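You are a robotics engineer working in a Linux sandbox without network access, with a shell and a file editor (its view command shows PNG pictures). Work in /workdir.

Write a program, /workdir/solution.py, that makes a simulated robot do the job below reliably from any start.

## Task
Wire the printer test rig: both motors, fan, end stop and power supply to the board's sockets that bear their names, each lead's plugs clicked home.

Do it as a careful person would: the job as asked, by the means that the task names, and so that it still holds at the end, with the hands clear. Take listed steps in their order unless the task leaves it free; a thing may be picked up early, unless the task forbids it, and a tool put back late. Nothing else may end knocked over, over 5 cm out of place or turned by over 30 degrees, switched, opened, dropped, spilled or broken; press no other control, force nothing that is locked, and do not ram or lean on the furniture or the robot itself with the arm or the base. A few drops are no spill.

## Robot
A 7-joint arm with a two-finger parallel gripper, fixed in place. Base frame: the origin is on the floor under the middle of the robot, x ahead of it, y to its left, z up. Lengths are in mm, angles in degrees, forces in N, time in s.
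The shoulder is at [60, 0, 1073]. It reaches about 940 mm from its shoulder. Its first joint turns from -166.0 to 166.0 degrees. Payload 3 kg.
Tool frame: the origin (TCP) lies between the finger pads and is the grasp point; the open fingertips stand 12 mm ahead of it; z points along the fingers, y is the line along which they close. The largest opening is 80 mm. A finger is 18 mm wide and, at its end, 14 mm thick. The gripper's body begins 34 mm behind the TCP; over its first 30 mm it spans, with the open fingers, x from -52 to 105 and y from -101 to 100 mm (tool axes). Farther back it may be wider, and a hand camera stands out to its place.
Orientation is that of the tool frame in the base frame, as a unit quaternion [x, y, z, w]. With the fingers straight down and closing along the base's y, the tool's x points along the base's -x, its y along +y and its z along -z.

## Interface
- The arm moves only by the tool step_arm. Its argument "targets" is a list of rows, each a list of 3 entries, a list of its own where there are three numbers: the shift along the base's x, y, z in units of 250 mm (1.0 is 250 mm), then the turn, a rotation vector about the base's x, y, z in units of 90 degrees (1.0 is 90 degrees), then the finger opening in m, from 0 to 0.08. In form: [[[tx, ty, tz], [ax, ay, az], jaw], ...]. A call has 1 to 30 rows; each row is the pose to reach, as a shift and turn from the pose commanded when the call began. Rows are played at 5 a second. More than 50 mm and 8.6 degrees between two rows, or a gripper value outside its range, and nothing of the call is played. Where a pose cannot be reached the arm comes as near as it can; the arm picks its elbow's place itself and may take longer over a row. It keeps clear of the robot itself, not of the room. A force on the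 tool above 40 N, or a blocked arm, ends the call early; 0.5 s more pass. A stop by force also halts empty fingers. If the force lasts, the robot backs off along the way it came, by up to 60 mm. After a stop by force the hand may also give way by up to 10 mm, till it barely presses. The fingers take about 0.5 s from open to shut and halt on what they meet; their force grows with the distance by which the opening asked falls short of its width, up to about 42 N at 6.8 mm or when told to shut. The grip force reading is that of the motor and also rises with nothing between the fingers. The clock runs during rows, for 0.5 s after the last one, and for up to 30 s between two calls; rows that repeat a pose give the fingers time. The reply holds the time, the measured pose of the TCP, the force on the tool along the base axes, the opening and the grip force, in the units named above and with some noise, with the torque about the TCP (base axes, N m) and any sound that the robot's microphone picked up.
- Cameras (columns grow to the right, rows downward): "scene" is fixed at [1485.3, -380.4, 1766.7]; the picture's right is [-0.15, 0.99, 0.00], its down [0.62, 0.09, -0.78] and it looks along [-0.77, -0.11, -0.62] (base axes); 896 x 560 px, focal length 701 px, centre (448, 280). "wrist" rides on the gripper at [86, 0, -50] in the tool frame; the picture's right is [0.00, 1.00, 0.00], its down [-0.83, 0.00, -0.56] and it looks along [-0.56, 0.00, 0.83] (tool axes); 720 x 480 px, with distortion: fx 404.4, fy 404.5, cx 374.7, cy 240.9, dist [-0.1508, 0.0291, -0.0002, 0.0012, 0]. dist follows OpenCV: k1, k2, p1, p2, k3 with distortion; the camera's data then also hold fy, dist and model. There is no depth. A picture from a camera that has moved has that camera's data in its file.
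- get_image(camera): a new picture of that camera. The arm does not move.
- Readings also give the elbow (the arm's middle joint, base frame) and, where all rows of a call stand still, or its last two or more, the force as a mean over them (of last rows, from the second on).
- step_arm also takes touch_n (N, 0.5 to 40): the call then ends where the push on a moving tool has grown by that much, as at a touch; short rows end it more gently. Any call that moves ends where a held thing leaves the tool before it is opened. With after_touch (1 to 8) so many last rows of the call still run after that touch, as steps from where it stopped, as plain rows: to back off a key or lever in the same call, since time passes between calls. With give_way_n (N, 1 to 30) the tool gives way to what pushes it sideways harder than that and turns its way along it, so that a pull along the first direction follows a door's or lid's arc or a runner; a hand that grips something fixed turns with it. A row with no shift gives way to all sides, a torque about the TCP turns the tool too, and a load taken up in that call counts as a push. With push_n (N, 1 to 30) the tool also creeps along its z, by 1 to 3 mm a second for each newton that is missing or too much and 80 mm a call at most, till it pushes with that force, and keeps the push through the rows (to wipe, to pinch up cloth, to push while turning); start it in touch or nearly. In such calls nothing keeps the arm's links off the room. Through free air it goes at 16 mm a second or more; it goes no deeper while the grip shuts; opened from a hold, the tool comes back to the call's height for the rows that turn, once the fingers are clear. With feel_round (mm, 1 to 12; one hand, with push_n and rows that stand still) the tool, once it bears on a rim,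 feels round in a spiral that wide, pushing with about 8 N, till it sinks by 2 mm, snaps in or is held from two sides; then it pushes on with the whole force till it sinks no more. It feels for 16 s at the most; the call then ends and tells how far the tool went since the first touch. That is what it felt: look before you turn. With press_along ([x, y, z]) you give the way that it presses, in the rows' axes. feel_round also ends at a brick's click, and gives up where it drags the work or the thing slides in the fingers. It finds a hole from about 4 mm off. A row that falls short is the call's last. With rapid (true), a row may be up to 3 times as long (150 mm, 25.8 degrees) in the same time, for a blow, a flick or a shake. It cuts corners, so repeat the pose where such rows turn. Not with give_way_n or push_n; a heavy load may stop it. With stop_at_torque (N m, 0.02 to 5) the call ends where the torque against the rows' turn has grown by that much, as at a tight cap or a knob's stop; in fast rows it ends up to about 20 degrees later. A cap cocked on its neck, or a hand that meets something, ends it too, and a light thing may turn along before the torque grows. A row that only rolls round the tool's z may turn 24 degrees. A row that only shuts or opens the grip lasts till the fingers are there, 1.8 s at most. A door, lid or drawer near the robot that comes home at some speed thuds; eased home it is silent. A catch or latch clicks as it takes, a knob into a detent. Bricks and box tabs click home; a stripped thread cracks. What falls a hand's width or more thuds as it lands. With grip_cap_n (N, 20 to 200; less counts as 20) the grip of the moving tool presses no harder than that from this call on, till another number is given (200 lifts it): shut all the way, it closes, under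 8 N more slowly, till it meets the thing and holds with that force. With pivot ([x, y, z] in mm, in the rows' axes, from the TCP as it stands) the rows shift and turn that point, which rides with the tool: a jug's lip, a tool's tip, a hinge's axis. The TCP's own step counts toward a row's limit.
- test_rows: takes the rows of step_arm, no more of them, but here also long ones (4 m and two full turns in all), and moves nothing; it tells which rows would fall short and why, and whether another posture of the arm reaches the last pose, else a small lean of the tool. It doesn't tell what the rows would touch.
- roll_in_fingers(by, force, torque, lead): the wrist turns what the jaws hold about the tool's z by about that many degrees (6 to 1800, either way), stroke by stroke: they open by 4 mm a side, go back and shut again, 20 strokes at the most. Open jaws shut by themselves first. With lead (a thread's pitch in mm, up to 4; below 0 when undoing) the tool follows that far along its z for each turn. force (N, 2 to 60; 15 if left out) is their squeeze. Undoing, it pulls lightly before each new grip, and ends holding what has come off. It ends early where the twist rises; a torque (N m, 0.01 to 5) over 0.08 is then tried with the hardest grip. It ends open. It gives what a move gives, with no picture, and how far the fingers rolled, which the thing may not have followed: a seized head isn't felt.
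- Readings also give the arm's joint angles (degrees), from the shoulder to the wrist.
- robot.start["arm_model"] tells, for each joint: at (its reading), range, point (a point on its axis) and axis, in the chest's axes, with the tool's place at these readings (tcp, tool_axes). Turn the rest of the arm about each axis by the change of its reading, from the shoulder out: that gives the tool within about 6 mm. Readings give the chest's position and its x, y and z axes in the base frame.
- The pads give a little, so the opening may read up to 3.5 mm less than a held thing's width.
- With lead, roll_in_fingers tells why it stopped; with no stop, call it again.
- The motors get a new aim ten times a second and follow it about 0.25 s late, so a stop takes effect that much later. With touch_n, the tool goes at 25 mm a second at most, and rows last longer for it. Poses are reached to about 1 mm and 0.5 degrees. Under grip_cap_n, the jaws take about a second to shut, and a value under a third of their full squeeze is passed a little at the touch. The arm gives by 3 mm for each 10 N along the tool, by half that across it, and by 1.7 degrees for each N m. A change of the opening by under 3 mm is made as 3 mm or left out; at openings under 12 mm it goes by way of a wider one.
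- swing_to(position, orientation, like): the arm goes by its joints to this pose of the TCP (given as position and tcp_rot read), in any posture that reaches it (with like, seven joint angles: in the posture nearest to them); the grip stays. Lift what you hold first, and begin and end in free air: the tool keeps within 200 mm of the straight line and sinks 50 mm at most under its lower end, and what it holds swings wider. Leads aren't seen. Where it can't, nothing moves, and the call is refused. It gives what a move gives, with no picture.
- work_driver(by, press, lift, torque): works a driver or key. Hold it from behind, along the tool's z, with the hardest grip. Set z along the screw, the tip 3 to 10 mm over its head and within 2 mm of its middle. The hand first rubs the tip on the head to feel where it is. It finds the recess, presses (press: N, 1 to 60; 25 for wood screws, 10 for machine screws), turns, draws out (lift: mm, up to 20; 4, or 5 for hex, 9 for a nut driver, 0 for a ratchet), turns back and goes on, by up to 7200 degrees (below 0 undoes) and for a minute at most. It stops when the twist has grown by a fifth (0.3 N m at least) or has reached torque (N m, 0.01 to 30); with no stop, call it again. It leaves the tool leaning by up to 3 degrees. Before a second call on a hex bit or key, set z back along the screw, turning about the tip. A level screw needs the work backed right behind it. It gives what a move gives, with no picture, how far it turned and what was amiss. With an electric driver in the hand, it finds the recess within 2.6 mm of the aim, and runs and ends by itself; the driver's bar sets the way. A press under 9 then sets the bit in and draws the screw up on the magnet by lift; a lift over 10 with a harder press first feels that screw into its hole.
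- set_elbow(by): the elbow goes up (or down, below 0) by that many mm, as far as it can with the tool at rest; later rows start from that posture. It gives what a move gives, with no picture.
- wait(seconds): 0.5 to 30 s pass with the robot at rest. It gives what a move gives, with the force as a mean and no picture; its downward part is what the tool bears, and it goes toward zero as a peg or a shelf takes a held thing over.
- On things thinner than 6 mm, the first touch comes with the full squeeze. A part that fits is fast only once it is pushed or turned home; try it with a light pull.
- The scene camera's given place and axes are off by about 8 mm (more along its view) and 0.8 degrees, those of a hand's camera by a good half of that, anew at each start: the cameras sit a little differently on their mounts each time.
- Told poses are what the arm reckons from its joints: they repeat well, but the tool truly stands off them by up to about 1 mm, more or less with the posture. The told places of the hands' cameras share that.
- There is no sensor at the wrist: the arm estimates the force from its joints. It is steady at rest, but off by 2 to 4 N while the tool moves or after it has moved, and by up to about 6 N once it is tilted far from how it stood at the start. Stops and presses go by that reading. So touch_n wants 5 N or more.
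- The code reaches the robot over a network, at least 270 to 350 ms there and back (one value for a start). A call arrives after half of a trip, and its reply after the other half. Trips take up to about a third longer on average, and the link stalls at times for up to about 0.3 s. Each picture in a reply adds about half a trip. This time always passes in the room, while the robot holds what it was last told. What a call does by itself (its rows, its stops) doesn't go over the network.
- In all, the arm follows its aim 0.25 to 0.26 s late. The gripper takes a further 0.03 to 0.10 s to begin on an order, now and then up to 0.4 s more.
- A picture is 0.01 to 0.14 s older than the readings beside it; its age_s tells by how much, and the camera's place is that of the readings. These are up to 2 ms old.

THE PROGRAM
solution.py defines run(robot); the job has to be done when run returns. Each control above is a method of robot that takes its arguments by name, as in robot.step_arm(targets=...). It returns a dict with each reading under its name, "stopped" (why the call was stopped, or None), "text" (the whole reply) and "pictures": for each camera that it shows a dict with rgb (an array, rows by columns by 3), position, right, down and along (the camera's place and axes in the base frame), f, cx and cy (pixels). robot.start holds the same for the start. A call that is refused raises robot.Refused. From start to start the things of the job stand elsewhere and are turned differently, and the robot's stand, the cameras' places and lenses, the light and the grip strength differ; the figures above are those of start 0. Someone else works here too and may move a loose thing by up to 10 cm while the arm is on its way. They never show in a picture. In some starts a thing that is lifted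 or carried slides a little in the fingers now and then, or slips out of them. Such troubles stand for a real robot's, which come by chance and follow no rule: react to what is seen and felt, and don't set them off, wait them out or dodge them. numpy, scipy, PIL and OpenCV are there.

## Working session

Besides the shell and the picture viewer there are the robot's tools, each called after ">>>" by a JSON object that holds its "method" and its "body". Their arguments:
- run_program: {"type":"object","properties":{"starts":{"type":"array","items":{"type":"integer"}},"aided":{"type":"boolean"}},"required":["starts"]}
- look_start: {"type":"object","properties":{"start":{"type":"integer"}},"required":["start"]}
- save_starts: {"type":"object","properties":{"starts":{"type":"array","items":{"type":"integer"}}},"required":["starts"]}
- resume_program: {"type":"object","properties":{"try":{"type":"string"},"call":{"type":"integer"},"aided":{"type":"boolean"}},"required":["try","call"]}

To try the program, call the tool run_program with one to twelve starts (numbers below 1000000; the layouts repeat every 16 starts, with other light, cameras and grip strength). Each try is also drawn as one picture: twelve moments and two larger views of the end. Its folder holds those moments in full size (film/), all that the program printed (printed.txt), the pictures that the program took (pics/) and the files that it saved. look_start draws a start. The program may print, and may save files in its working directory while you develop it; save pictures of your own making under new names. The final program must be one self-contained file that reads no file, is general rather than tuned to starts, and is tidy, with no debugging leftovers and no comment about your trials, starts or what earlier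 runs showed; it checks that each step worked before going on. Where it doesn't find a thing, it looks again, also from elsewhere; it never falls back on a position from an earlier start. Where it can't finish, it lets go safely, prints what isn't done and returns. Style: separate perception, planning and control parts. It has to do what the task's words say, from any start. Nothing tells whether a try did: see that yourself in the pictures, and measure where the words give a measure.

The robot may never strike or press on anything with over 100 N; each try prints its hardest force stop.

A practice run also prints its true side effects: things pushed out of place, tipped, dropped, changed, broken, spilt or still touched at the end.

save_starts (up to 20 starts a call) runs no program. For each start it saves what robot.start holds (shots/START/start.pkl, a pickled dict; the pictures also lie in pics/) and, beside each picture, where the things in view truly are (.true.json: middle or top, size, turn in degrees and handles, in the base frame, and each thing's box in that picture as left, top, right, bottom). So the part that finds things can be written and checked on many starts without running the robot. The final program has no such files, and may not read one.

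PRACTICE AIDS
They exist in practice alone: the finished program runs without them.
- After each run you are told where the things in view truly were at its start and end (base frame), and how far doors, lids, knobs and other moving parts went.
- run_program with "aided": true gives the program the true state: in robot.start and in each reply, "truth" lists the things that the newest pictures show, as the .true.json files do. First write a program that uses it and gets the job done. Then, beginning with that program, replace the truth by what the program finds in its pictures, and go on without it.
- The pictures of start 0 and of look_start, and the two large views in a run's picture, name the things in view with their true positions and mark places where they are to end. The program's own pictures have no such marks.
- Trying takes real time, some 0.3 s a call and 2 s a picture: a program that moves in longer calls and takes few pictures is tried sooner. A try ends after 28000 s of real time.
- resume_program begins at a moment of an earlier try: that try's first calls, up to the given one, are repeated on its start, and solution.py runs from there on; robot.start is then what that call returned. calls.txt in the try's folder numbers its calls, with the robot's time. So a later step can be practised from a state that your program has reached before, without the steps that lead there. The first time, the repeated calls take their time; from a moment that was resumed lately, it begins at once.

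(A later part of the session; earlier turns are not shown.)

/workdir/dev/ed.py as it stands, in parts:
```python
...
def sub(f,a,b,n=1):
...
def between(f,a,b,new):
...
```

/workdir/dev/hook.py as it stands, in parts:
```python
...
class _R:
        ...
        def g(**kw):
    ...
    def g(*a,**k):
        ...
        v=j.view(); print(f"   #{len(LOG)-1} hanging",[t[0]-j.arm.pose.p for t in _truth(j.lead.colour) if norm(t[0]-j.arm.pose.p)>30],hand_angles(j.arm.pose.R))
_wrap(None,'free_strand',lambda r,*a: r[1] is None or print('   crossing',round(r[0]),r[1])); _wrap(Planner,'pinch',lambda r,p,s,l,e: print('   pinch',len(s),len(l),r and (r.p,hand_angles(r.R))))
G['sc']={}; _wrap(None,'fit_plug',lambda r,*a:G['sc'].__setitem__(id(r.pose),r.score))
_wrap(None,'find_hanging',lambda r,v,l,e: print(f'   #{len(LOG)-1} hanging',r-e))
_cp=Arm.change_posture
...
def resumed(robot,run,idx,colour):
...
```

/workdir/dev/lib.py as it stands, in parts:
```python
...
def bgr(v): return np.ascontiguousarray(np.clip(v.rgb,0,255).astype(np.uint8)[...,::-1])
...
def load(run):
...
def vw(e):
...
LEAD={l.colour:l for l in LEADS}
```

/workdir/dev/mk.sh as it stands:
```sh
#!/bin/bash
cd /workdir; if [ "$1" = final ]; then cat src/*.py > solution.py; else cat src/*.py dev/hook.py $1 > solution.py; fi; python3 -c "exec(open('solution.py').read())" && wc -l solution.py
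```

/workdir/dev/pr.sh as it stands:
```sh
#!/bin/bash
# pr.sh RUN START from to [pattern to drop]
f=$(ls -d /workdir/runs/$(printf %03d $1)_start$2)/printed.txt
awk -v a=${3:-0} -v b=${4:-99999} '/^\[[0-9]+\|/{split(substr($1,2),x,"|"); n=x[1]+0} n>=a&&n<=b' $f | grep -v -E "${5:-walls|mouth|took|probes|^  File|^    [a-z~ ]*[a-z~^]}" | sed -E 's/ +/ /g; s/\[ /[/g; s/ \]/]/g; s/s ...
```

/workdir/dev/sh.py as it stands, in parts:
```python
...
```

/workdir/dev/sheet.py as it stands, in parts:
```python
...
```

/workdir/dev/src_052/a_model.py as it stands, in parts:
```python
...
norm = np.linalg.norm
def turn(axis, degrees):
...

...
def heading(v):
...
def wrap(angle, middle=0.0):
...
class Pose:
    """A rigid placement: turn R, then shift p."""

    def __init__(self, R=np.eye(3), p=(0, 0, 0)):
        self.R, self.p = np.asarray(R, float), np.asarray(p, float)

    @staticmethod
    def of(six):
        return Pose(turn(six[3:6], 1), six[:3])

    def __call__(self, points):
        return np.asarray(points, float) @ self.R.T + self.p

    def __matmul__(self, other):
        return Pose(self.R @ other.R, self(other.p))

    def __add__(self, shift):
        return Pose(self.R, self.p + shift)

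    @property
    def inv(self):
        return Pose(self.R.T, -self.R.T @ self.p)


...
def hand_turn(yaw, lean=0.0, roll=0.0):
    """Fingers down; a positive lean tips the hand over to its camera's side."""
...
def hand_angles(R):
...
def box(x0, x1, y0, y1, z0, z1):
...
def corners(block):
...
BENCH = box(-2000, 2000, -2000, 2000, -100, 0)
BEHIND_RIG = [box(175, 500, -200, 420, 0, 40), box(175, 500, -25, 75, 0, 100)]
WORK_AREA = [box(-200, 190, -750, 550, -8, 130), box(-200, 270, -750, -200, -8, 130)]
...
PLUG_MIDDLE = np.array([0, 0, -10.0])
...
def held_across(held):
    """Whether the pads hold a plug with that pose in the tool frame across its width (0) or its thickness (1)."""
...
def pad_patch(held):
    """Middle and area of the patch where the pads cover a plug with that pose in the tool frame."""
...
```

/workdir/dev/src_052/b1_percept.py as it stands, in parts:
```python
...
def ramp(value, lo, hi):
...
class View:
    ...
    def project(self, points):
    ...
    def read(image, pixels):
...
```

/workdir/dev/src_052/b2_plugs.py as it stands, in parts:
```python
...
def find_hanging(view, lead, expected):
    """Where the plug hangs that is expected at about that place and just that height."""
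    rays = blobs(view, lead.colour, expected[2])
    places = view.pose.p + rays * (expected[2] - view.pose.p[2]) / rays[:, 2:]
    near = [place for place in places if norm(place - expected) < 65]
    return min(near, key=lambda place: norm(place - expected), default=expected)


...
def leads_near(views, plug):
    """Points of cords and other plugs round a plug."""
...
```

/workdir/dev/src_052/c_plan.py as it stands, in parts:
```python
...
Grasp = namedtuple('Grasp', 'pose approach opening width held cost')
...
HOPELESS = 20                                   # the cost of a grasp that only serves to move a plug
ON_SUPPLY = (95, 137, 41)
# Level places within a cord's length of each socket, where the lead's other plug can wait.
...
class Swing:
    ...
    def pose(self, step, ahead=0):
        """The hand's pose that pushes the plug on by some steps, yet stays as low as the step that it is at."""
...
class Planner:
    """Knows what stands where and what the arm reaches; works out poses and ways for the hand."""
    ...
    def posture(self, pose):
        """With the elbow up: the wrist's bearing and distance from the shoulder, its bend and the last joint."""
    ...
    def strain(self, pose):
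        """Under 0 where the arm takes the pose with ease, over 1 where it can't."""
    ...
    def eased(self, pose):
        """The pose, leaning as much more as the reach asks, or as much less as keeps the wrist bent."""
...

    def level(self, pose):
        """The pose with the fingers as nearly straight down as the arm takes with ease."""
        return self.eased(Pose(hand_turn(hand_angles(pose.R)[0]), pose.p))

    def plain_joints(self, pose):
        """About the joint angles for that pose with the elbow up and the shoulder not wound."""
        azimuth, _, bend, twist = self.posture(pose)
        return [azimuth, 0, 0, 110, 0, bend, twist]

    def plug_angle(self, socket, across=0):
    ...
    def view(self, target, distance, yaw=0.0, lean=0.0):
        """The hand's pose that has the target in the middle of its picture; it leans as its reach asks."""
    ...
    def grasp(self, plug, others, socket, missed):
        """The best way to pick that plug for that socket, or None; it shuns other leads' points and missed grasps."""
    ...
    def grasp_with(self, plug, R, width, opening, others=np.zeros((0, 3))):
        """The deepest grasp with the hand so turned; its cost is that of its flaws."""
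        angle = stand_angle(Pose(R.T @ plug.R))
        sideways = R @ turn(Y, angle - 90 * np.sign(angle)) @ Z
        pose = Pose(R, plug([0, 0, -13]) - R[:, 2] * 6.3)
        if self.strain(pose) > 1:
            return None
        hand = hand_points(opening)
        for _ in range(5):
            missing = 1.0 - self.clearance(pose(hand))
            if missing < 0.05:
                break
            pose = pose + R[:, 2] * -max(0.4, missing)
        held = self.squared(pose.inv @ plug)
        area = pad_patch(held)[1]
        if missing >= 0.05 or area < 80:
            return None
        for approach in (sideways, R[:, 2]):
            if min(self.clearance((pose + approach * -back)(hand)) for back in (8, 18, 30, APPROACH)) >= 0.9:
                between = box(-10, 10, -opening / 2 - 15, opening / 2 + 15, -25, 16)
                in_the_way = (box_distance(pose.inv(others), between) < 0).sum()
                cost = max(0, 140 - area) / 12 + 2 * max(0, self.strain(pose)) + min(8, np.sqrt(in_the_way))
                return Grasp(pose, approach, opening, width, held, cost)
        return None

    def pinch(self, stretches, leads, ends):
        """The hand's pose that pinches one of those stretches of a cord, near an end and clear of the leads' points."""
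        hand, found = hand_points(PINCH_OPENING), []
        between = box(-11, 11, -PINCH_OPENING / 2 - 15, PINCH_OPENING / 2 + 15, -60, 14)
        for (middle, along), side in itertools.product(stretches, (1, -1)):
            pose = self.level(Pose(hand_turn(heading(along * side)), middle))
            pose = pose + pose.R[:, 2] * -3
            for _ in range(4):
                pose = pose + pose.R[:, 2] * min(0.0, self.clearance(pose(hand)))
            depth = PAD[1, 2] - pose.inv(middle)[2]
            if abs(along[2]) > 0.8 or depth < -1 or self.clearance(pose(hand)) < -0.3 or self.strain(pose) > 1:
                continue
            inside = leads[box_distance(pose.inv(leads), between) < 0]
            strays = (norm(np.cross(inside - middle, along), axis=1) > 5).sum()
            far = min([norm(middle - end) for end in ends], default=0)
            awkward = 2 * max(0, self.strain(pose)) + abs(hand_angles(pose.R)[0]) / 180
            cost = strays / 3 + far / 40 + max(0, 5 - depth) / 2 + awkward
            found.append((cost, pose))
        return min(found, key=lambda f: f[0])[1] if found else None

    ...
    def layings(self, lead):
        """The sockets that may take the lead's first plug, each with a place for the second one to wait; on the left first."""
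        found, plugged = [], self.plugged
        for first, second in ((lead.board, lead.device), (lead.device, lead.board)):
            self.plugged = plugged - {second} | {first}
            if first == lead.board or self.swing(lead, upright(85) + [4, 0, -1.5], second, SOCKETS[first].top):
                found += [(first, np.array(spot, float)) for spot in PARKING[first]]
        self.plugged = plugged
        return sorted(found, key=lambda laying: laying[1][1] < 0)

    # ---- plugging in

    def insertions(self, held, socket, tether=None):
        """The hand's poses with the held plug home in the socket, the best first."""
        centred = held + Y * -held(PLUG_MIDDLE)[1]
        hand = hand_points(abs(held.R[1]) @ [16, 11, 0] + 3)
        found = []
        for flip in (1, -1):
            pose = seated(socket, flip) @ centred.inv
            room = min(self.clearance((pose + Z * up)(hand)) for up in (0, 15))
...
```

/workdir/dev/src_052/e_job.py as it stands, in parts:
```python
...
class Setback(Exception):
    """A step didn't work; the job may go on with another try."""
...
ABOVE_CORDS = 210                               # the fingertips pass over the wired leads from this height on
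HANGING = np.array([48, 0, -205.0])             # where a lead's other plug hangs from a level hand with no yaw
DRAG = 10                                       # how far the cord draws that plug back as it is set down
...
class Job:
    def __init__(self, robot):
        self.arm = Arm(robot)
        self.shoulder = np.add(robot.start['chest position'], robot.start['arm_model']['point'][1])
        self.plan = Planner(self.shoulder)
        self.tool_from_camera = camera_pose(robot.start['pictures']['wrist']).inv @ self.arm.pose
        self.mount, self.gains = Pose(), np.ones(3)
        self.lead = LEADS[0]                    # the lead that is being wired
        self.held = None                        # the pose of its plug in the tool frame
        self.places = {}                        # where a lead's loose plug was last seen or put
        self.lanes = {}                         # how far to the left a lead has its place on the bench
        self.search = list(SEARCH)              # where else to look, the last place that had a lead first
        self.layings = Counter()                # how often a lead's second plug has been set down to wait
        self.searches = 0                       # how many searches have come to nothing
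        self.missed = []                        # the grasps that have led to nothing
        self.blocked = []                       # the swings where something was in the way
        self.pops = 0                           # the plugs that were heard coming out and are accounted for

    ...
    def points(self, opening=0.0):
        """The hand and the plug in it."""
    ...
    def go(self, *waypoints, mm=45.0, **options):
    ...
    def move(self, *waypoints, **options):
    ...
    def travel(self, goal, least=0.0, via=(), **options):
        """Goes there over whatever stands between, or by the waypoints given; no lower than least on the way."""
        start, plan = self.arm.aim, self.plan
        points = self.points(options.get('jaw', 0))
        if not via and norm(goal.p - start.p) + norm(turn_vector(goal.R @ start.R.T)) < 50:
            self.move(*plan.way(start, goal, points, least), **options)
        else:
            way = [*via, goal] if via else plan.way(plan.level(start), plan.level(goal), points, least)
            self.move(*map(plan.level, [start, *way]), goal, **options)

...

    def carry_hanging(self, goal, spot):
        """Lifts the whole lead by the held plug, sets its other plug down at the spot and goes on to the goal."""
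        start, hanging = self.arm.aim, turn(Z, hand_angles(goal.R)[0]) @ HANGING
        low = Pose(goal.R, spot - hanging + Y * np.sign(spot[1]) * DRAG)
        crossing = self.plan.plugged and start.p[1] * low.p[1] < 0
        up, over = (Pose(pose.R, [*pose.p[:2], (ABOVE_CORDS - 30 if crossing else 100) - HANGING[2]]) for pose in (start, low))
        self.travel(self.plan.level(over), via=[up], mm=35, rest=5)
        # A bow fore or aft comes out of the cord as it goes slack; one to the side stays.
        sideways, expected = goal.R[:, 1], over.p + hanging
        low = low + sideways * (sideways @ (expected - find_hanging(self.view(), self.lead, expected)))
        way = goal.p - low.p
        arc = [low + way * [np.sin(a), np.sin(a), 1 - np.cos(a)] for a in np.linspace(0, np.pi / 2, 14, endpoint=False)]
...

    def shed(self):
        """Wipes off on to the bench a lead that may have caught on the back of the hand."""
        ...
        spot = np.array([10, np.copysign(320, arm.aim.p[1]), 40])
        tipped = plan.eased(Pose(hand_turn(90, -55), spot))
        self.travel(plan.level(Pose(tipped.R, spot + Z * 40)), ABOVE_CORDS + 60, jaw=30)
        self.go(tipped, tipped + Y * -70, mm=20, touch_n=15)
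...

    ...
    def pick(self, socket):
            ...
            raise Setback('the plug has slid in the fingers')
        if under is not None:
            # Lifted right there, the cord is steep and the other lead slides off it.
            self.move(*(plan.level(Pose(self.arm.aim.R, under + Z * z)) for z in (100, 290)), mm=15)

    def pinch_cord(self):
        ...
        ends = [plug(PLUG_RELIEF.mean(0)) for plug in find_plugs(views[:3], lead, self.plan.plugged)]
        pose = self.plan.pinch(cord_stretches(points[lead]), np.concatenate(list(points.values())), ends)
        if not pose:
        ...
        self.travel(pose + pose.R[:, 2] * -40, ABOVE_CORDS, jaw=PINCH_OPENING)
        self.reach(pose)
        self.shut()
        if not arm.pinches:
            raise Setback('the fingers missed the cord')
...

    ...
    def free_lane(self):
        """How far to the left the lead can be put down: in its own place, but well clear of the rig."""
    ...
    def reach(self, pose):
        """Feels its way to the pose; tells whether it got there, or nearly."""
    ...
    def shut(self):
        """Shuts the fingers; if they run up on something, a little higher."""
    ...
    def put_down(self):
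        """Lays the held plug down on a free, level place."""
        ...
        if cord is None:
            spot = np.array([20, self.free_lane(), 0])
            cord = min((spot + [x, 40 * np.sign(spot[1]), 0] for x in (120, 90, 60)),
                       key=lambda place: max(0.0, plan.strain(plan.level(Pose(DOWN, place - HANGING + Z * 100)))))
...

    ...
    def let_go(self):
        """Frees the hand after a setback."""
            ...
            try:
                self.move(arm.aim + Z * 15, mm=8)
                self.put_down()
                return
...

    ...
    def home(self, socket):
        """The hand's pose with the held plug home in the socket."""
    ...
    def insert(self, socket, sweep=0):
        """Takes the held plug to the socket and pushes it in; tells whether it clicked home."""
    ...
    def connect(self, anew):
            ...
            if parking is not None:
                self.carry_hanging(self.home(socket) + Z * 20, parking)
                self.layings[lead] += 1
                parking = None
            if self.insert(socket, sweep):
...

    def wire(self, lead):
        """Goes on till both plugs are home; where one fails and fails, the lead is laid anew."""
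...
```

```bash
cd /workdir/dev; cat > t57.py <<'EOF'
import glob,re,sys,collections
C=collections.Counter()
for d in sorted(glob.glob('/workdir/runs/0[4-9][0-9]_start*')):
    if int(d.split('/')[-1][:3])<int(sys.argv[1]): continue
    try: T=open(d+'/printed.txt').read().split('\n')
    except: continue
    cur=None
    for l in T:
        m=re.match(r'\[(\d+)\|\d+\] (pick|unplug|check|pinch_cord) (\w+) ?(.*)',l)
        if m or 'lead:' in l:
            if cur and cur['w']:
                out=l.split('lead: ')[1][:45] if not m else 'ok'
                k='thick' if cur['w']<13 else 'wide'; C[k,out]+=1
                if k=='thick' or out!='ok': print(d.split('/')[-1][:3]+'.'+d.split('start')[-1],cur['n'],cur['c'],cur['s'],k,' '.join(cur['h'][:7]),'|',out)
            cur=dict(n=m[1],c=m[3],s=m[4],w=0,h=[]) if m else None
        m=re.match(r'\s+#\d+ held \[\s*(\S+)\s+(\S+)\s*\] (-?\d+) .* w (\d+)',l)
        if m and cur: cur['w']=cur['w'] or int(m[4]); cur['h'].append(f'{float(m[1]):.0f},{float(m[2]):.0f}@{m[3]}')
for k,v in sorted(C.items()): print(k,v)
EOF
python3 t57.py 49
```

```text
049.65 236 yellow POWER SUPPLY thick 1,13@19 1,13@19 | ok
049.77 323 blue X MOTOR wide 8,12@80 | the plug has slid in the fingers
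049.77 345 blue X MOTOR thick 3,11@85 -5,9@8 -5,9@8 -10,17@-27 -12,9@-25 | ok
049.77 477 white END STOP wide 4,12@70 | the plug has slid in the fingers
049.79 431 white END STOP thick 4,12@81 -6,16@23 -6,16@23 | ok
049.80 105 red board FAN thick 5,9@95 -8,13@9 -7,13@8 | ok
049.80 153 red FAN thick 5,5@84 -5,11@31 -5,11@30 | ok
049.96 104 red board FAN thick 4,9@81 -7,12@16 -9,12@3 -9,12@3 | ok
050.81 157 blue board X MOTOR thick 3,6@80 -6,9@24 -5,9@31 | ok
050.81 448 yellow POWER SUPPLY wide 4,6@92 -3,10@32 -3,10@31 -4,9@33 -3,8@33 -5,9@30 -5,8@29 | the plug did not click home
050.81 579 yellow POWER SUPPLY thick 4,7@62 -1,10@32 -2,11@30 | ok
050.84 163 blue board X MOTOR thick 4,7@81 -4,10@26 -6,10@17 -6,10@18 | ok
050.87 161 blue board X MOTOR thick 5,5@91 -5,9@35 -8,8@-2 -8,9@5 | ok
050.87 492 yellow POWER SUPPLY wide 3,13@95 | the plug has slid in the fingers
050.90 10 green board Y MOTOR wide 4,7@91 | stopped in row 3: the force on the tool passe
050.90 180 blue board X MOTOR thick 1,6@87 -5,8@26 -4,9@34 | ok
050.90 432 white END STOP thick -6,7@52 | the plug can not be stood up as it is held
051.112 163 blue board X MOTOR thick 2,4@90 -6,7@31 -8,7@19 -7,7@19 | ok
051.82 153 blue board X MOTOR thick 4,7@80 -6,9@10 -5,9@10 | ok
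051.82 246 red FAN wide 5,16@91 | the plug has slid in the fingers
051.83 191 blue board X MOTOR thick 4,7@83 -7,11@18 -6,11@19 | ok
051.85 201 blue X MOTOR wide 4,12@91 | the plug has slid in the fingers
051.85 362 yellow board POWER wide 5,8@90 | stopped in row 4: the held thing left the too
051.86 156 blue board X MOTOR thick 4,7@81 -7,10@13 -6,10@13 | ok
051.86 250 red FAN thick 4,6@86 -5,10@30 -5,10@30 | ok
051.88 158 blue board X MOTOR thick 3,7@80 -8,10@11 -6,9@11 | ok
051.88 374 white END STOP thick -8,10@44 -7,10@57 | the plug can not be stood up as it is held
051.88 400 white END STOP thick -7,8@49 | the plug can not be stood up as it is held
051.88 420 white END STOP thick 3,9@61 -3,11@26 -3,10@26 | ok
051.89 155 blue board X MOTOR thick 4,6@81 -6,12@27 -6,12@27 | ok
051.89 385 white END STOP thick 0,11@61 -4,10@8 -2,9@21 | ok
051.91 159 blue board X MOTOR thick 4,6@81 -4,9@26 -6,10@19 -5,9@19 | ok
052.128 158 blue board X MOTOR thick 5,6@82 -4,8@22 -3,9@22 | ok
052.128 201 red board FAN thick 4,10@90 -7,12@9 | the plug can not go in as it is held
052.128 993 blue X MOTOR thick 4,10@67 | the plug can not be stood up as it is held
052.128 1015 blue X MOTOR thick 4,6@62 | the plug can not be stood up as it is held
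052.128 1035 blue X MOTOR thick 4,12@53 | the plug can not be stood up as it is held
052.128 1081 blue X MOTOR wide 4,12@82 | the plug has slid in the fingers
052.128 1103 blue X MOTOR wide 4,12@87 | the plug has slid in the fingers
052.128 1125 blue X MOTOR wide 8,12@83 | the plug has slid in the fingers
052.128 1205 blue X MOTOR wide 3,13@77 | the plug can not be stood up as it is held
052.128 1226 blue X MOTOR wide 2,11@59 | the plug can not be stood up as it is held
052.128 1247 blue X MOTOR wide 2,9@65 | the plug can not be stood up as it is held
052.128 1292 blue X MOTOR wide 6,6@82 | the plug can not be stood up as it is held
052.129 155 blue board X MOTOR thick 4,5@81 -3,8@31 -2,8@35 -3,8@32 -3,8@31 -2,8@34 | ok
052.129 309 red board FAN thick 3,11@85 -8,12@8 | the plug can not go in as it is held
052.129 348 red board FAN thick -2,16@86 | the plug has slid in the fingers
052.129 370 red board FAN thick 4,10@91 -11,11@-11 -10,11@-12 | ok
052.130 169 blue board X MOTOR thick 5,6@81 -4,10@26 -3,10@26 | ok
052.131 159 blue board X MOTOR thick 5,7@81 -9,12@5 -9,12@5 -9,12@3 -14,12@115 | the plug can not be stood up as it is held
052.132 167 blue board X MOTOR thick 6,4@93 -2,7@26 -5,8@18 -5,8@12 | ok
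052.133 178 blue board X MOTOR thick 4,8@82 -7,13@25 -8,11@5 -7,11@5 | ok
052.134 161 blue board X MOTOR thick 4,6@80 -3,9@29 -4,9@21 -4,9@22 | ok
052.135 176 blue board X MOTOR thick 4,6@82 | stopped in row 4: the held thing left the too
052.135 279 red board FAN wide 4,6@90 -2,9@27 -2,9@32 | stopped in row 6: the held thing left the too
052.135 321 red FAN wide 5,6@93 | a pose is out of reach
052.135 724 white END STOP thick 7,10@82 -1,14@29 -2,14@24 -2,14@24 | ok
052.135 816 yellow POWER SUPPLY wide 4,7@67 | stopped in row 13: the held thing left the to
052.135 835 yellow POWER SUPPLY thick 5,10@91 -6,13@29 -7,14@22 -4,13@26 | ok
('thick', 'ok') 30
('thick', 'stopped in row 4: the held thing left the too') 1
('thick', 'the plug can not be stood up as it is held') 7
('thick', 'the plug can not go in as it is held') 2
('thick', 'the plug has slid in the fingers') 1
('wide', 'a pose is out of reach') 1
('wide', 'ok') 286
('wide', 'stopped in row 13: the held thing left the to') 1
('wide', 'stopped in row 3: the force on the tool passe') 1
('wide', 'stopped in row 4: the held thing left the too') 1
('wide', 'stopped in row 6: the held thing left the too') 1
('wide', 'the plug can not be stood up as it is held') 4
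('wide', 'the plug did not click home') 1
('wide', 'the plug has slid in the fingers') 8
```

```bash
cd /workdir; dev/pr.sh 52 135 420 640 | grep -v -E '^ (swing|wall|push|grasp None|posture)|none; truth' | cut -c1-100 | head -40; cd dev;  python3 sh.py 052.135 3 0.6 101 104 107 2>&1 | tail -2
```

```text
[438|801] pick red FAN
 #110 plug [155.5 -95.4 9.2] dir 69 dip 0 roll 71 sc 0.91 err [-0.5 0.5 -1.2] 17
 #110 plug [181.8 -74.6 9.7] dir 157 dip 23 roll 11 sc 0.90 err [-0.6 1. -0.8] 7
fan lead: no plug can be gripped where it lies
[448|825] pinch_cord red 
 #116 plug [155.4 -95.3 9.4] dir 68 dip 1 roll 70 sc 0.91 err [-0.6 0.6 -1.] 18
 #116 plug [181.8 -74.5 9.7] dir 157 dip 23 roll 11 sc 0.90 err [-0.6 1. -0.8] 7
 pinch 3 14431 (array([167.2, -139.5, 83.6]), array([38.5, -0. , 0.]))
fan lead: the fingers missed the cord
[467|854] pick red FAN
 #119 plug [155.2 -95.5 9.6] dir 69 dip 0 roll 71 sc 0.91 err [-0.8 0.4 -0.7] 18
 #119 plug [181.5 -74.7 10.] dir 157 dip 23 roll 10 sc 0.91 err [-0.9 0.9 -0.5] 7
fan lead: no plug can be gripped where it lies
[477|882] pinch_cord red 
 #125 plug [155.4 -95.3 9.8] dir 69 dip 0 roll 71 sc 0.91 err [-0.6 0.6 -0.6] 18
 #125 plug [181.6 -74.6 10.3] dir 157 dip 23 roll 11 sc 0.88 err [-0.8 1. -0.3] 7
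 pinch 2 14690 (array([168.1, -138.5, 83.4]), array([13.8, -0. , 0.]))
fan lead: the fingers missed the cord
[496|913] pick red FAN
 #128 plug [155.4 -95.5 9.6] dir 68 dip 1 roll 69 sc 0.91 err [-0.6 0.4 -0.7] 18
 #128 plug [181.5 -74.8 10.2] dir 157 dip 23 roll 10 sc 0.88 err [-0.9 0.8 -0.3] 7
fan lead: no plug can be gripped where it lies
[506|940] pinch_cord red 
 #134 plug [182. -74.5 9.6] dir 157 dip 22 roll 10 sc 0.92 err [-0.4 1. -1.] 9
 #134 plug [155.7 -95.4 9.] dir 69 dip 0 roll 70 sc 0.91 err [-0.2 0.5 -1.3] 18
 pinch 1 14338 (array([167.8, -139.5, 83.6]), array([19.1, -0. , 0.]))
fan lead: the fingers missed the cord
[525|971] pick red FAN
 #137 plug [155. -95.5 10.] dir 66 dip 4 roll 69 sc 0.92 err [-1. 0.4 -0.4] 19
 #137 plug [181.7 -74.6 9.8] dir 157 dip 23 roll 11 sc 0.90 err [-0.7 1. -0.8] 7
fan lead: no plug can be gripped where it lies
[535|997] pinch_cord red 
 #143 plug [155.4 -95.4 9.5] dir 68 dip 1 roll 71 sc 0.91 err [-0.6 0.5 -0.8] 18
 #143 plug [181.6 -74.6 10.] dir 157 dip 23 roll 11 sc 0.89 err [-0.8 1. -0.5] 7
 pinch 0 14630 None
fan lead: the cord can not be pinched where it lies
[551|1020] pick red FAN
 #146 plug [155.3 -95.5 9.5] dir 68 dip 1 roll 69 sc 0.91 err [-0.7 0.4 -0.9] 18
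 #146 plug [181.7 -74.7 9.7] dir 157 dip 23 roll 10 sc 0.90 err [-0.7 0.9 -0.9] 7
fan lead: no plug can be gripped where it lies
```

View /workdir/v/a.png

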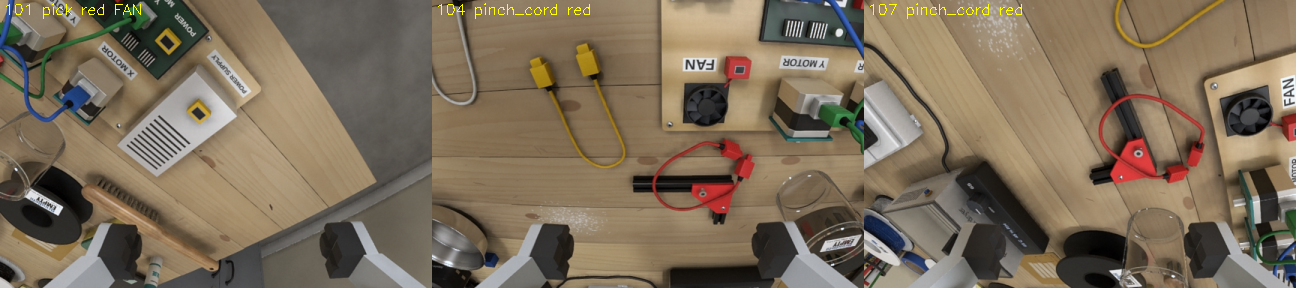

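```bash
cd /workdir/dev && cat > /tmp/w.py <<'EOF'
import sys; sys.path.insert(0,'/workdir/dev')
from ed import *
# perception
sub('b2','''    """Where the plug hangs that is expected at about that place and just that height."""''','''    """Where the plug hangs that is expected at about that place and just that height, or None."""''')
sub('b2',"""norm(place - expected) < 65]
    return min(near, key=lambda place: norm(place - expected), default=expected)""","""norm(place - expected) < 100]
    return min(near, key=lambda place: norm(place - expected), default=None)""")
# planning
sub('c','''    def plain_joints(self, pose):''','''    def levelled(self, waypoints):
        """The waypoints and enough poses between them, all level, so that the lean follows the hand's turning."""
        legs = zip(waypoints, waypoints[1:])
        return [self.level(pose) for pose in waypoints[:1] + [pose for a, b in legs for pose in self.between(a, b, 250, 40)]]

    def plain_joints(self, pose):''')
sub('e',"""            self.move(*map(plan.level, [start, *way]), goal, **options)""","""            self.move(*plan.levelled([start, *way]), goal, **options)""")
between('e','    def carry_hanging(self, goal, spot):','    def shed(self):','''    def hang_over(self, spot, R):
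        """Lifts the whole lead by the held plug till its other plug hangs over the spot.

        Gives the pose, so turned, with which the hand sets that plug down, and whether it was seen to hang.
        """
        start, hanging = self.arm.aim, turn(Z, hand_angles(R)[0]) @ HANGING
        low = Pose(R, spot - hanging + Y * np.sign(spot[1]) * DRAG)
        height = ABOVE_CORDS - 30 if self.plan.plugged and start.p[1] * low.p[1] < 0 else 100
        up, over = (Pose(pose.R, [*pose.p[:2], height - HANGING[2]]) for pose in (start, low))
        self.travel(self.plan.level(over), via=[up], mm=35, rest=5)
        seen = find_hanging(self.view(), self.lead, over.p + hanging)
        # A bow fore or aft comes out of the cord as it goes slack; one to the side stays.
        bow = 0.0 if seen is None else np.clip(R[:, 1] @ (seen - over.p - hanging), -50, 50)
        self.places[self.lead] = spot
        return low + R[:, 1] * -bow, seen is not None

    def lower_lead(self, low, goal):
        """Sets the hanging plug down from the low pose and arcs over to the goal, turning to that late."""
        way, yaw = goal.p - low.p, wrap(hand_angles(goal.R)[0] - hand_angles(low.R)[0])
        arc = [Pose(turn(Z, yaw * ramp(a, 0.8, 1.3)) @ low.R, low.p + way * [np.sin(a), np.sin(a), 1 - np.cos(a)])
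               for a in np.linspace(0, np.pi / 2, 14, endpoint=False)]
        self.travel(goal, via=[low + Z * 50, *arc], mm=25)

    def carry_hanging(self, goal, spot):
        """Takes a loose lead to the goal by the held plug and leaves its other plug at the spot."""
        self.lower_lead(self.hang_over(spot, goal.R)[0], goal)

    def park(self, goal, spot):
        """Takes the lead's first plug to the goal and lays the second one flat at the spot, where it is to wait."""
        lead = self.lead
        low, hangs = self.hang_over(spot, self.plan.laying_turn(self.held, goal, spot))
        if not hangs and self.tangles[lead] < 2:
            self.tangles[lead] += 1
            raise Setback('its other plug does not hang free')
        self.lower_lead(low, goal)
        self.layings[lead] += 1

''')
sub('e',"""                self.carry_hanging(self.home(socket) + Z * 20, parking)
                self.layings[lead] += 1
""","""                self.park(self.home(socket) + Z * 20, parking)
""")
sub('e',"""        self.searches = 0                       # how many""","""        self.tangles = Counter()                # how often a lead has been caught on the hand
        self.searches = 0                       # how many""")
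sub('c','''    # ---- plugging in
''','''    @staticmethod
    def laying_turn(held, goal, spot):
        """The hand's turn for laying a plug at the spot on its way to the goal: drawn sideways, it would lie on edge."""
        aside = 0.0 if held_across(held) else wrap(heading(spot - goal.p) - hand_angles(goal.R)[0])
        return turn(Z, np.clip(aside - np.clip(aside, -45, 45), -45, 45)) @ goal.R

    # ---- plugging in
''')
sub('e',"""        if under is not None:
            # Lifted right there""","""        if self.tangles[lead] and self.tether is None:
            # With the plug's tail down, a loop of its own cord slides off.
            self.move(plan.eased(self.arm.aim + Z * 120), plan.tipped([*self.arm.aim.p[:2], 290]), mm=20, rest=5)
        elif under is not None:
            # Lifted right there""")
sub('e',"""        tipped = plan.eased(Pose(hand_turn(90, -55), spot))
""","""        tipped = plan.tipped(spot)
""")
sub('c','''    def levelled(self''','''    def tipped(self, place):
        """The hand's pose at that place with its back, the side away from the camera, well down."""
        return self.eased(Pose(hand_turn(90, -55), place))

    def levelled(self''')
sub('e',"spot = np.array([20, self.free_lane(), 0])","spot = np.array([-15, self.free_lane(), 0])")
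sub('e',"for x in (120, 90, 60))","for x in (155, 125, 95))")
sub('e',"""                self.move(arm.aim + Z * 15, mm=8)
                self.put_down()""","""                self.go(self.plan.eased(arm.aim + Z * 15), mm=8)
                self.put_down()""")
sub('h',"hanging',r-e))","hanging',r if r is None else r-e))")
EOF
python3 /tmp/w.py; cd /workdir; dev/mk.sh; cat dev/lib.py | head -30
```

```text
2094 solution.py
import sys,os,glob,json,pickle,time
sys.path.insert(0,'/workdir/dev')
DBG={}
for _f in sorted(glob.glob('/workdir/src/*.py')): exec(compile(open(_f).read(),_f,'exec'))
from sheet import sheet,pics
np.set_printoptions(precision=2,suppress=True,linewidth=200)
def bgr(v): return np.ascontiguousarray(np.clip(v.rgb,0,255).astype(np.uint8)[...,::-1])
def overlay(v,lead,pose,half=30,size=200,txt=''):
    m=PlugModel(lead); c=v.project(pose(PLUG_MIDDLE)); h=half*v.scale(pose(PLUG_MIDDLE)); k=size/(2*h)
    M=np.array([[k,0,size/2-k*c[0]],[0,k,size/2-k*c[1]]]); im=cv2.warpAffine(bgr(v),M,(size,size),flags=cv2.INTER_CUBIC)
    for b in (PLUG_BODY,nose_box(lead)):
        q=v.project(pose(corners(b)))@M[:,:2].T+M[:,2]
        for i in range(8):
            for j in (1,2,4):
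                if not i&j: cv2.line(im,tuple(np.int32(q[i]*16)),tuple(np.int32(q[i|j]*16)),(255,255,0),1,cv2.LINE_AA,4)
    cv2.putText(im,txt,(2,12),0,.4,(0,255,255)); return im
def load(run):
    a,_,b=str(run).partition('.'); run=sorted(glob.glob(f'/workdir/runs/{int(a):03d}_start'+(b or '*')))[0]; L=pickle.load(open(run+'/log.pkl','rb'))
    return L
def vw(e):
    p=dict(e['pic']); p['rgb']=cv2.imdecode(p['rgb'],1)
    if e['cam']=='scene': return View(p,Pose(*e['frame']))
    v=View(p,Pose(*e['frame']),Pose(*e['mount']),e['gains']); v.add_hand(Pose(*e['tool']),e['width']); return v
LEAD={l.colour:l for l in LEADS}
```

```bash
cd /workdir/dev; cat > t58.py <<'EOF'
from lib import *
import re
np.set_printoptions(precision=0)
# strain along hanging travels
L=load('052.135'); e=L[68]; F=Pose(*e['frame']); P=Planner(F.inv([60,0,1073]))
def path(P,wps,dense):
    w=P.levelled(wps) if dense else [P.level(p) for p in wps]
    return max(P.strain(q) for a,b in zip(w,w[1:]) for q in P.between(a,b,35))
wps=[Pose(hand_turn(-76),[172,29,291]),Pose(hand_turn(-76),[172,29,385]),Pose(hand_turn(90),[80,-308,385])]
print(path(P,wps,0),path(P,wps,1))
rng=np.random.default_rng(0)
for run in ('052.135','052.129','052.128','052.133'):
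    F=Pose(*load(run)[10]['frame']); P=Planner(F.inv([60,0,1073])); out=[]
    for k in range(150):
        wps=[Pose(hand_turn(rng.uniform(-170,170)),[rng.uniform(-40,150),rng.uniform(-450,330),z]) for z in [rng.choice([210,305,385])]*2]
        ends=max(P.strain(P.level(w)) for w in wps); out.append((ends,path(P,wps,0),path(P,wps,1)))
    out=np.array(out); print(run,F.p,(out>1.3).sum(0),(out>2).sum(0))
for d in sorted(glob.glob('/workdir/runs/0[45][0-9]_start*')):
    if int(d.split('/')[-1][:3])<47: continue
    T=open(d+'/printed.txt').read().split('\n'); L=None
    for i,l in enumerate(T):
        m=re.match(r'\s+#(\d+) hanging \[0. 0. 0.\]',l)
        if m:
            L=L or pickle.load(open(d+'/log.pkl','rb')); e=L[int(m[1])]
            if e['step']: continue
            col=[x for x in T[:i] if x.startswith('[')][-1].split()[2]; tool=Pose(*e['tool'])
            ex=tool.p+turn(Z,hand_angles(tool.R)[0])@HANGING; r=find_hanging(vw(e),LEAD[col],ex)
            print(d.split('/')[-1],m[1],col,None if r is None else r-ex)
EOF
python3 t58.py
```

```text
2.507034128460185 -0.008275802648137187
052.135 [612. -54. 880.] [28 30 22] [12 11  6]
052.129 [714.  -6. 879.] [39 58 31] [17 45 12]
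052.128 [ 500. -366.  880.] [30 25 23] [9 6 4]
052.133 [ 512. -105.  881.] [23 24 20] [4 2 1]
047_start33 63 yellow [-44. -43.   0.]
047_start48 27 red [-53.  -2.   0.]
047_start48 36 red [26. 72.  0.]
047_start48 45 red None
048_start61 42 red [ 46. -15.   0.]
048_start64 34 red None
048_start64 157 green [-40.  45.   0.]
050_start84 106 yellow [-55.  61.   0.]
052_start128 58 red None
052_start128 85 red None
052_start128 112 red None
052_start131 56 blue None
```

```bash
cd /workdir/dev && cat > /tmp/w.py <<'EOF'
import sys; sys.path.insert(0,'/workdir/dev')
from ed import *
between('c','    def level(self, pose):','    def tipped(','''    def level(self, pose):
        """The pose with the fingers as nearly straight down as the arm takes with ease; high up, drawn within reach."""
        R, outward = hand_turn(hand_angles(pose.R)[0]), turn(Z, heading(pose.p - self.shoulder)) @ X
        level = self.eased(Pose(R, pose.p))
        while level.p[2] > 250 and self.posture(level).stretch > 708:
            level = self.eased(Pose(R, level.p - outward * 20))
        return level

''')
sub('c',"""        for _ in range(5):
            missing = 1.0""","""        for _ in range(7):
            missing = 1.0""")
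sub('c',"if missing >= 0.05 or area < 80:","if missing >= 0.05 or area < 35:")
sub('c',"""                return Grasp(pose, approach, opening, width, held, cost)""","""                return Grasp(pose, approach, opening, width, held, cost + HOPELESS * (area < SHALLOW))""")
sub('c',"""ON_SUPPLY = (""","""SHALLOW = 80                                    # mm2: with less of a plug between the pads, that is all a grasp does
ON_SUPPLY = (""")
sub('a',"BEHIND_RIG = [box(175, 500, -200, 420, 0, 40), box(175, 500, -25, 75, 0, 100)]","BEHIND_RIG = [box(185, 500, -200, -25, 0, 25), box(180, 500, -25, 420, 0, 40), box(180, 500, -25, 75, 0, 100)]")
EOF
python3 /tmp/w.py; cat > t59.py <<'EOF'
from lib import *
np.set_printoptions(precision=0)
for a in sys.argv[1:]:
    run,i,sock=a.split(':'); L=load(run); i=int(i); e=L[i]; F=Pose(*e['frame']); P=Planner(F.inv([60,0,1073])); P.plugged=e['plugged']
    views=[vw(x) for x in L[i-2:i+1]]
    for col,p,sc in e['plugs']:
        p=Pose(*p); t=time.time(); g=P.grasp(p,leads_near(views,p),sock,[])
        print(a,p(PLUG_MIDDLE),g and (hand_angles(g.pose.R),g.pose.p,round(g.opening),g.width,round(g.cost),pad_patch(g.held)[1]),round(time.time()-t))
EOF
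python3 t59.py 052.135:101:FAN 052.128:71:FAN 052.128:77:FAN '052.131:54:board X MOTOR'
python3 - <<'EOF'
from lib import *
L=load('052.135'); v=vw(L[104]); im=bgr(v).copy()
for b in BEHIND_RIG:
    b=b.copy(); b[1,0]=260; b[1,1]=min(b[1,1],130); q=v.project(corners(b))
    for i in range(8):
        for j in (1,2,4):
            if not i&j: cv2.line(im,tuple(np.int32(q[i])),tuple(np.int32(q[i|j])),(255,255,0),1)
cv2.imwrite('/workdir/v/a.png',im)
EOF
```

```text
052.135:101:FAN [155. -96.   9.] (array([-87.,  -0.,   0.]), array([153., -98.,  22.]), 32, np.float64(16.0), 14, 80) 4
052.135:101:FAN [181. -74.  10.] None 6
052.128:71:FAN [19.  1. 29.] None 10
052.128:77:FAN [14.  6. 29.] None 4
052.131:54:board X MOTOR [140.  67.  11.] None 7
```

View /workdir/v/a.png

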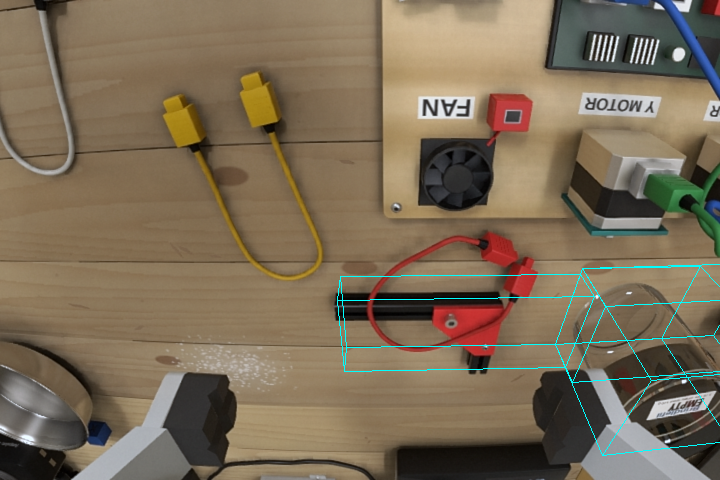

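```bash
cd /workdir/dev && cat > /tmp/w.py <<'EOF'
import sys; sys.path.insert(0,'/workdir/dev')
from ed import *
sub('a',"box(185, 500, -200, -25, 0, 25)","box(189, 500, -200, -25, 0, 25)")
sub('e',"""        if self.tangles[lead] and self.tether is None:
""","""        if pad_patch(grasp.held)[1] < SHALLOW:
            raise Setback('the plug is held by an edge only')
        if self.tangles[lead] and self.tether is None:
""")
sub('c',"def pinch(self, stretches, leads, ends):","def pinch(self, stretches, leads, ends, missed):")
sub('c',"""            cost = strays / 3 + far / 40 + max(0, 5 - depth) / 2 + awkward
""","""            tried = sum(norm(other.p - pose.p) < 15 for other in missed)
            cost = strays / 3 + far / 40 + max(0, 5 - depth) / 2 + awkward + HOPELESS * tried
""")
sub('e',"np.concatenate(list(points.values())), ends)","np.concatenate(list(points.values())), ends, self.missed)")
sub('e',"""        self.reach(pose)
        self.shut()
        if not arm.pinches:""","""        self.missed.append(pose)
        self.reach(pose)
        self.shut()
        if not arm.pinches:""")
sub('h',"lambda r,p,s,l,e: print('   pinch'","lambda r,p,s,l,e,m: print('   pinch'")
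EOF
python3 /tmp/w.py; cat x14.py; cat > x15.py <<'EOF'
def _run(robot):
    job=resumed(robot,'052_start128',57,'red'); job.lanes[job.lead]=260
    try:
        job.park(job.home('board FAN')+Z*20,np.array([88,146,41.]))
    except Setback as s:
        print('lead:',s); job.let_go()
    job.wire(job.lead)
EOF
cd ..; dev/mk.sh dev/x15.py; grep -E '^26[5-9] ' runs/052_start128/calls.log | cut -c1-120; sed -n 265,270p runs/052_start128/calls.txt | cut -c1-100
```

```text
def _run(robot):
    job=resumed(robot,RUN,IDX,'green'); a=job.arm; plan=job.plan
    job.lane=300
    for m in (2.2,3,4):
        if stand_angle(job.held) > plan.plug_angle('board Y MOTOR') + READY: job.stand_up('board Y MOTOR',m)
    print(a.reply['grip_force'])
    job.carry_hanging(job.home('board Y MOTOR') + Z * 20, np.array(ON_SUPPLY))
    print(job.insert('board Y MOTOR'))
DOTS=0; RUN='043_start25'; IDX=9
2110 solution.py
265 stand_up red board FAN 501.1 2  [ 55.4 159.7  60.4] [90.2 21.1 -0. ] F [-1.1  4.6 -1.3] 15.4 19.6 [-54.  28.  27. 10
266 stand_up red board FAN 502.5 3  [ 55.2 164.5  79.7] [89.8 21.1  0.1] F [-0.5 -0.2 -0.3] 15.2 35.4 [-54.  26.  27. 10
268 None 510.5 27  [ 40.3 156.  304.6] [ 0.1 -0.   0. ] F [ 0.4 -0.8 -1.3] 15.2 34.6 [-32.  16.   7.  81.  -2.  83.  20.
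265 501.1 s step_arm
266 502.5 s step_arm
267 502.9 s get_image
268 510.5 s step_arm
269 510.9 s get_image
270 516.2 s step_arm
```

>>> {"method": "resume_program", "body": {"try": "052_start128", "call": 267, "aided": true}}

```text
start 128: the program ran to its end; ended at 800 s after 146 calls; force stops 0; side effects: none; picture: runs/053_start128/film.png
truly, at the start (base frame, mm): green motor lead middle [735.0, -179.0, 884.0]; green plug middle [744.0, -102.0, 885.0], turned -169.0 degrees; green plug middle [697.0, -113.0, 885.0], turned -169.0 degrees; red fan lead middle [728.0, -249.0, 883.0]; red plug middle [679.0, -190.0, 886.0], turned -121.0 degrees; red plug middle [655.0, -231.0, 885.0], turned -124.0 degrees; yellow power lead middle [422.0, -678.0, 883.0]; yellow plug middle [401.0, -604.0, 885.0], turned -146.0 degrees; yellow plug middle [361.0, -631.0, 885.0], turned -146.0 degrees; white switch lead middle [317.0, -638.0, 883.0]; white plug middle [259.0, -582.0, 885.0], turned -106.0 degrees; white plug middle [246.0, -628.0, 885.0], turned -106.0 degrees; blue motor lead middle [208.0, -751.0, 883.0]; blue plug middle [192.0, -676.0, 885.0], turned -150.0 degrees; blue plug middle [151.0, -700.0, 885.0], turned -150.0 degrees
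truly, at the end (base frame, mm): green motor lead middle [544.0, -410.0, 956.0]; green plug middle [524.0, -343.0, 915.0], turned -135.0 degrees; green plug middle [534.0, -452.0, 950.0], turned 45.0 degrees; red fan lead middle [461.0, -437.0, 951.0]; red plug middle [471.0, -484.0, 914.0], turned -135.0 degrees; red plug middle [500.0, -367.0, 915.0], turned -134.0 degrees; yellow power lead middle [422.0, -678.0, 883.0]; yellow plug middle [401.0, -604.0, 885.0], turned -146.0 degrees; yellow plug middle [361.0, -631.0, 885.0], turned -146.0 degrees; white switch lead middle [317.0, -638.0, 883.0]; white plug middle [259.0, -582.0, 885.0], turned -106.0 degrees; white plug middle [246.0, -628.0, 885.0], turned -106.0 degrees; blue motor lead middle [523.0, -417.0, 959.0]; blue plug middle [589.0, -396.0, 951.0], turned -135.0 degrees; blue plug middle [455.0, -412.0, 915.0], turned 45.0 degrees; glass wash jar middle [679.0, -509.0, 925.0], turned -135.0 degrees
truly, parts that move: frame corner screw turns from 0 (shut) to 1440 (open) degrees: 0 at the start, 0 to 0 on the way, 0 at the end
                                                                                                                                                                                                                                                                                                                                                                                                                                                                                                                                                                                                                                                                                                                                                                                                                                                                                                                                                                                                                                                                                                                                                                                                                                                                                                                                  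                                                                                                                                                                                                                                                                                                                                                                                                                                                                                                                                                                                                                                                                                                                                                                                                                                                                                                                                                                                                                                                                                                                                                                                                                                                                .
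```

```bash
cd /workdir; dev/pr.sh 53 128 0 345 | grep -v -E '^ (swing|wall|push)'| cut -c1-110; cd dev; python3 sh.py 053.128 4 0.5 2 5 7 8 2>&1 | tail -2
```

```text
 #0 hanging None
lead: its other plug does not hang free
[3|512] put_down red 
 #1 hanging None
[13|534] pick red board FAN
 #4 plug [-26.4 259.1 6.2] dir -178 dip 3 roll 2 sc 0.93 err [-0.9 -0.2 -0.3] 0
 #4 plug [-4.7 219.2 8.2] dir 92 dip -1 roll 88 sc 0.93 err [-1.1 -1.1 -0.3] 80
 grasp [-8.2 -0. 0.] [-23.5 259.1 13.1] open 31 w 16.0 cost 2.2 others 732
 grasp [-88.4 -10. 0.] [-4.6 215.1 14.4] open 24 w 11.0 cost 6.0 others 599
 #6 held [4.4 7.1] 89 sc 0.66 w 15 exp [3. 6.6] 86 true [2.9 7.] [88, 92]
[27|559] stand_up red board FAN
 #7 hanging [-7.5 -1.1 0.]
 #8 held [-3.9 10.2] 28 sc 0.72@28 0.59@38 w 15 exp [-1.9 9.2] 15 true [-4.2 9.1] [24, 18]
 #9 hanging [11.9 -2.8 0.]
[45|600] insert red board FAN
 #10 held [-3.5 9.7] 25 sc 0.75 w 15 exp [-3.9 10.2] 28 true [-5.3 9.9] [32, 24]
[60|626] pick red FAN
 #13 plug [70.6 83. 18.] dir 152 dip -11 roll 5 sc 0.90 err [-0.6 -1.2 0.6] 155
 #13 plug [-2.6 3.3 46.5] dir 114 dip -41 roll 61 sc 0.83 err [-2.9 3.5 10.5] 130
 grasp None
 grasp [-65.8 -30. 24.] [-3. -2.9 50.1] open 19 w 11.0 cost 15.9 others 409
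fan lead: no plug can be gripped where it lies
[70|656] unplug red board FAN
 [75] [-3.6 0. 67.3] F [0. -1.7 -1.2] w 15.2 34.8 pop
 #14 held [-0.1 7.2] 19 sc 0.68 w 15 exp [-0.8 7.8] 21 true [-2.2 8.] [24, 18]
 #15 hanging [-10.7 -3.8 0.]
[79|682] insert red FAN
 #16 held [0.3 6.9] 20 sc 0.70 w 15 exp [-0.1 7.2] 19 true [-2.4 7.8] [20, 18]
[94|708] pick red board FAN
 #19 plug [70. -205.5 9.5] dir 168 dip 5 roll 90 sc 0.92 err [-1.2 -0.8 -0.] 89
 grasp [-22.1 -0. 0.] [72.9 -206.2 16.1] open 26 w 11.0 cost 6.2 others 1048
 #21 held [5.1 6.2] 86 sc 0.78 w 10 exp [3. 6.3] 84 true [3.6 6.4] [115, 62]
[107|727] stand_up red board FAN
 #22 held [-6.8 10.4] 15 sc 0.66@15 0.30@86 w 10 exp [-2.5 8.] 3 true [-6.3 8.4] [9, 9]
[120|752] stand_up red board FAN
 #23 held [-8.3 8.8] -4 sc 0.67@-4 0.66@-4 w 10 exp [-8.3 9.7] 3 true [-8. 8.] [9, 9]
[126|761] insert red board FAN
 #24 held [-7.6 8.3] -5 sc 0.66 w 10 exp [-8.3 8.8] -4 true [-7.9 8.5] [-4, -4]
cpu 37 
 .
```

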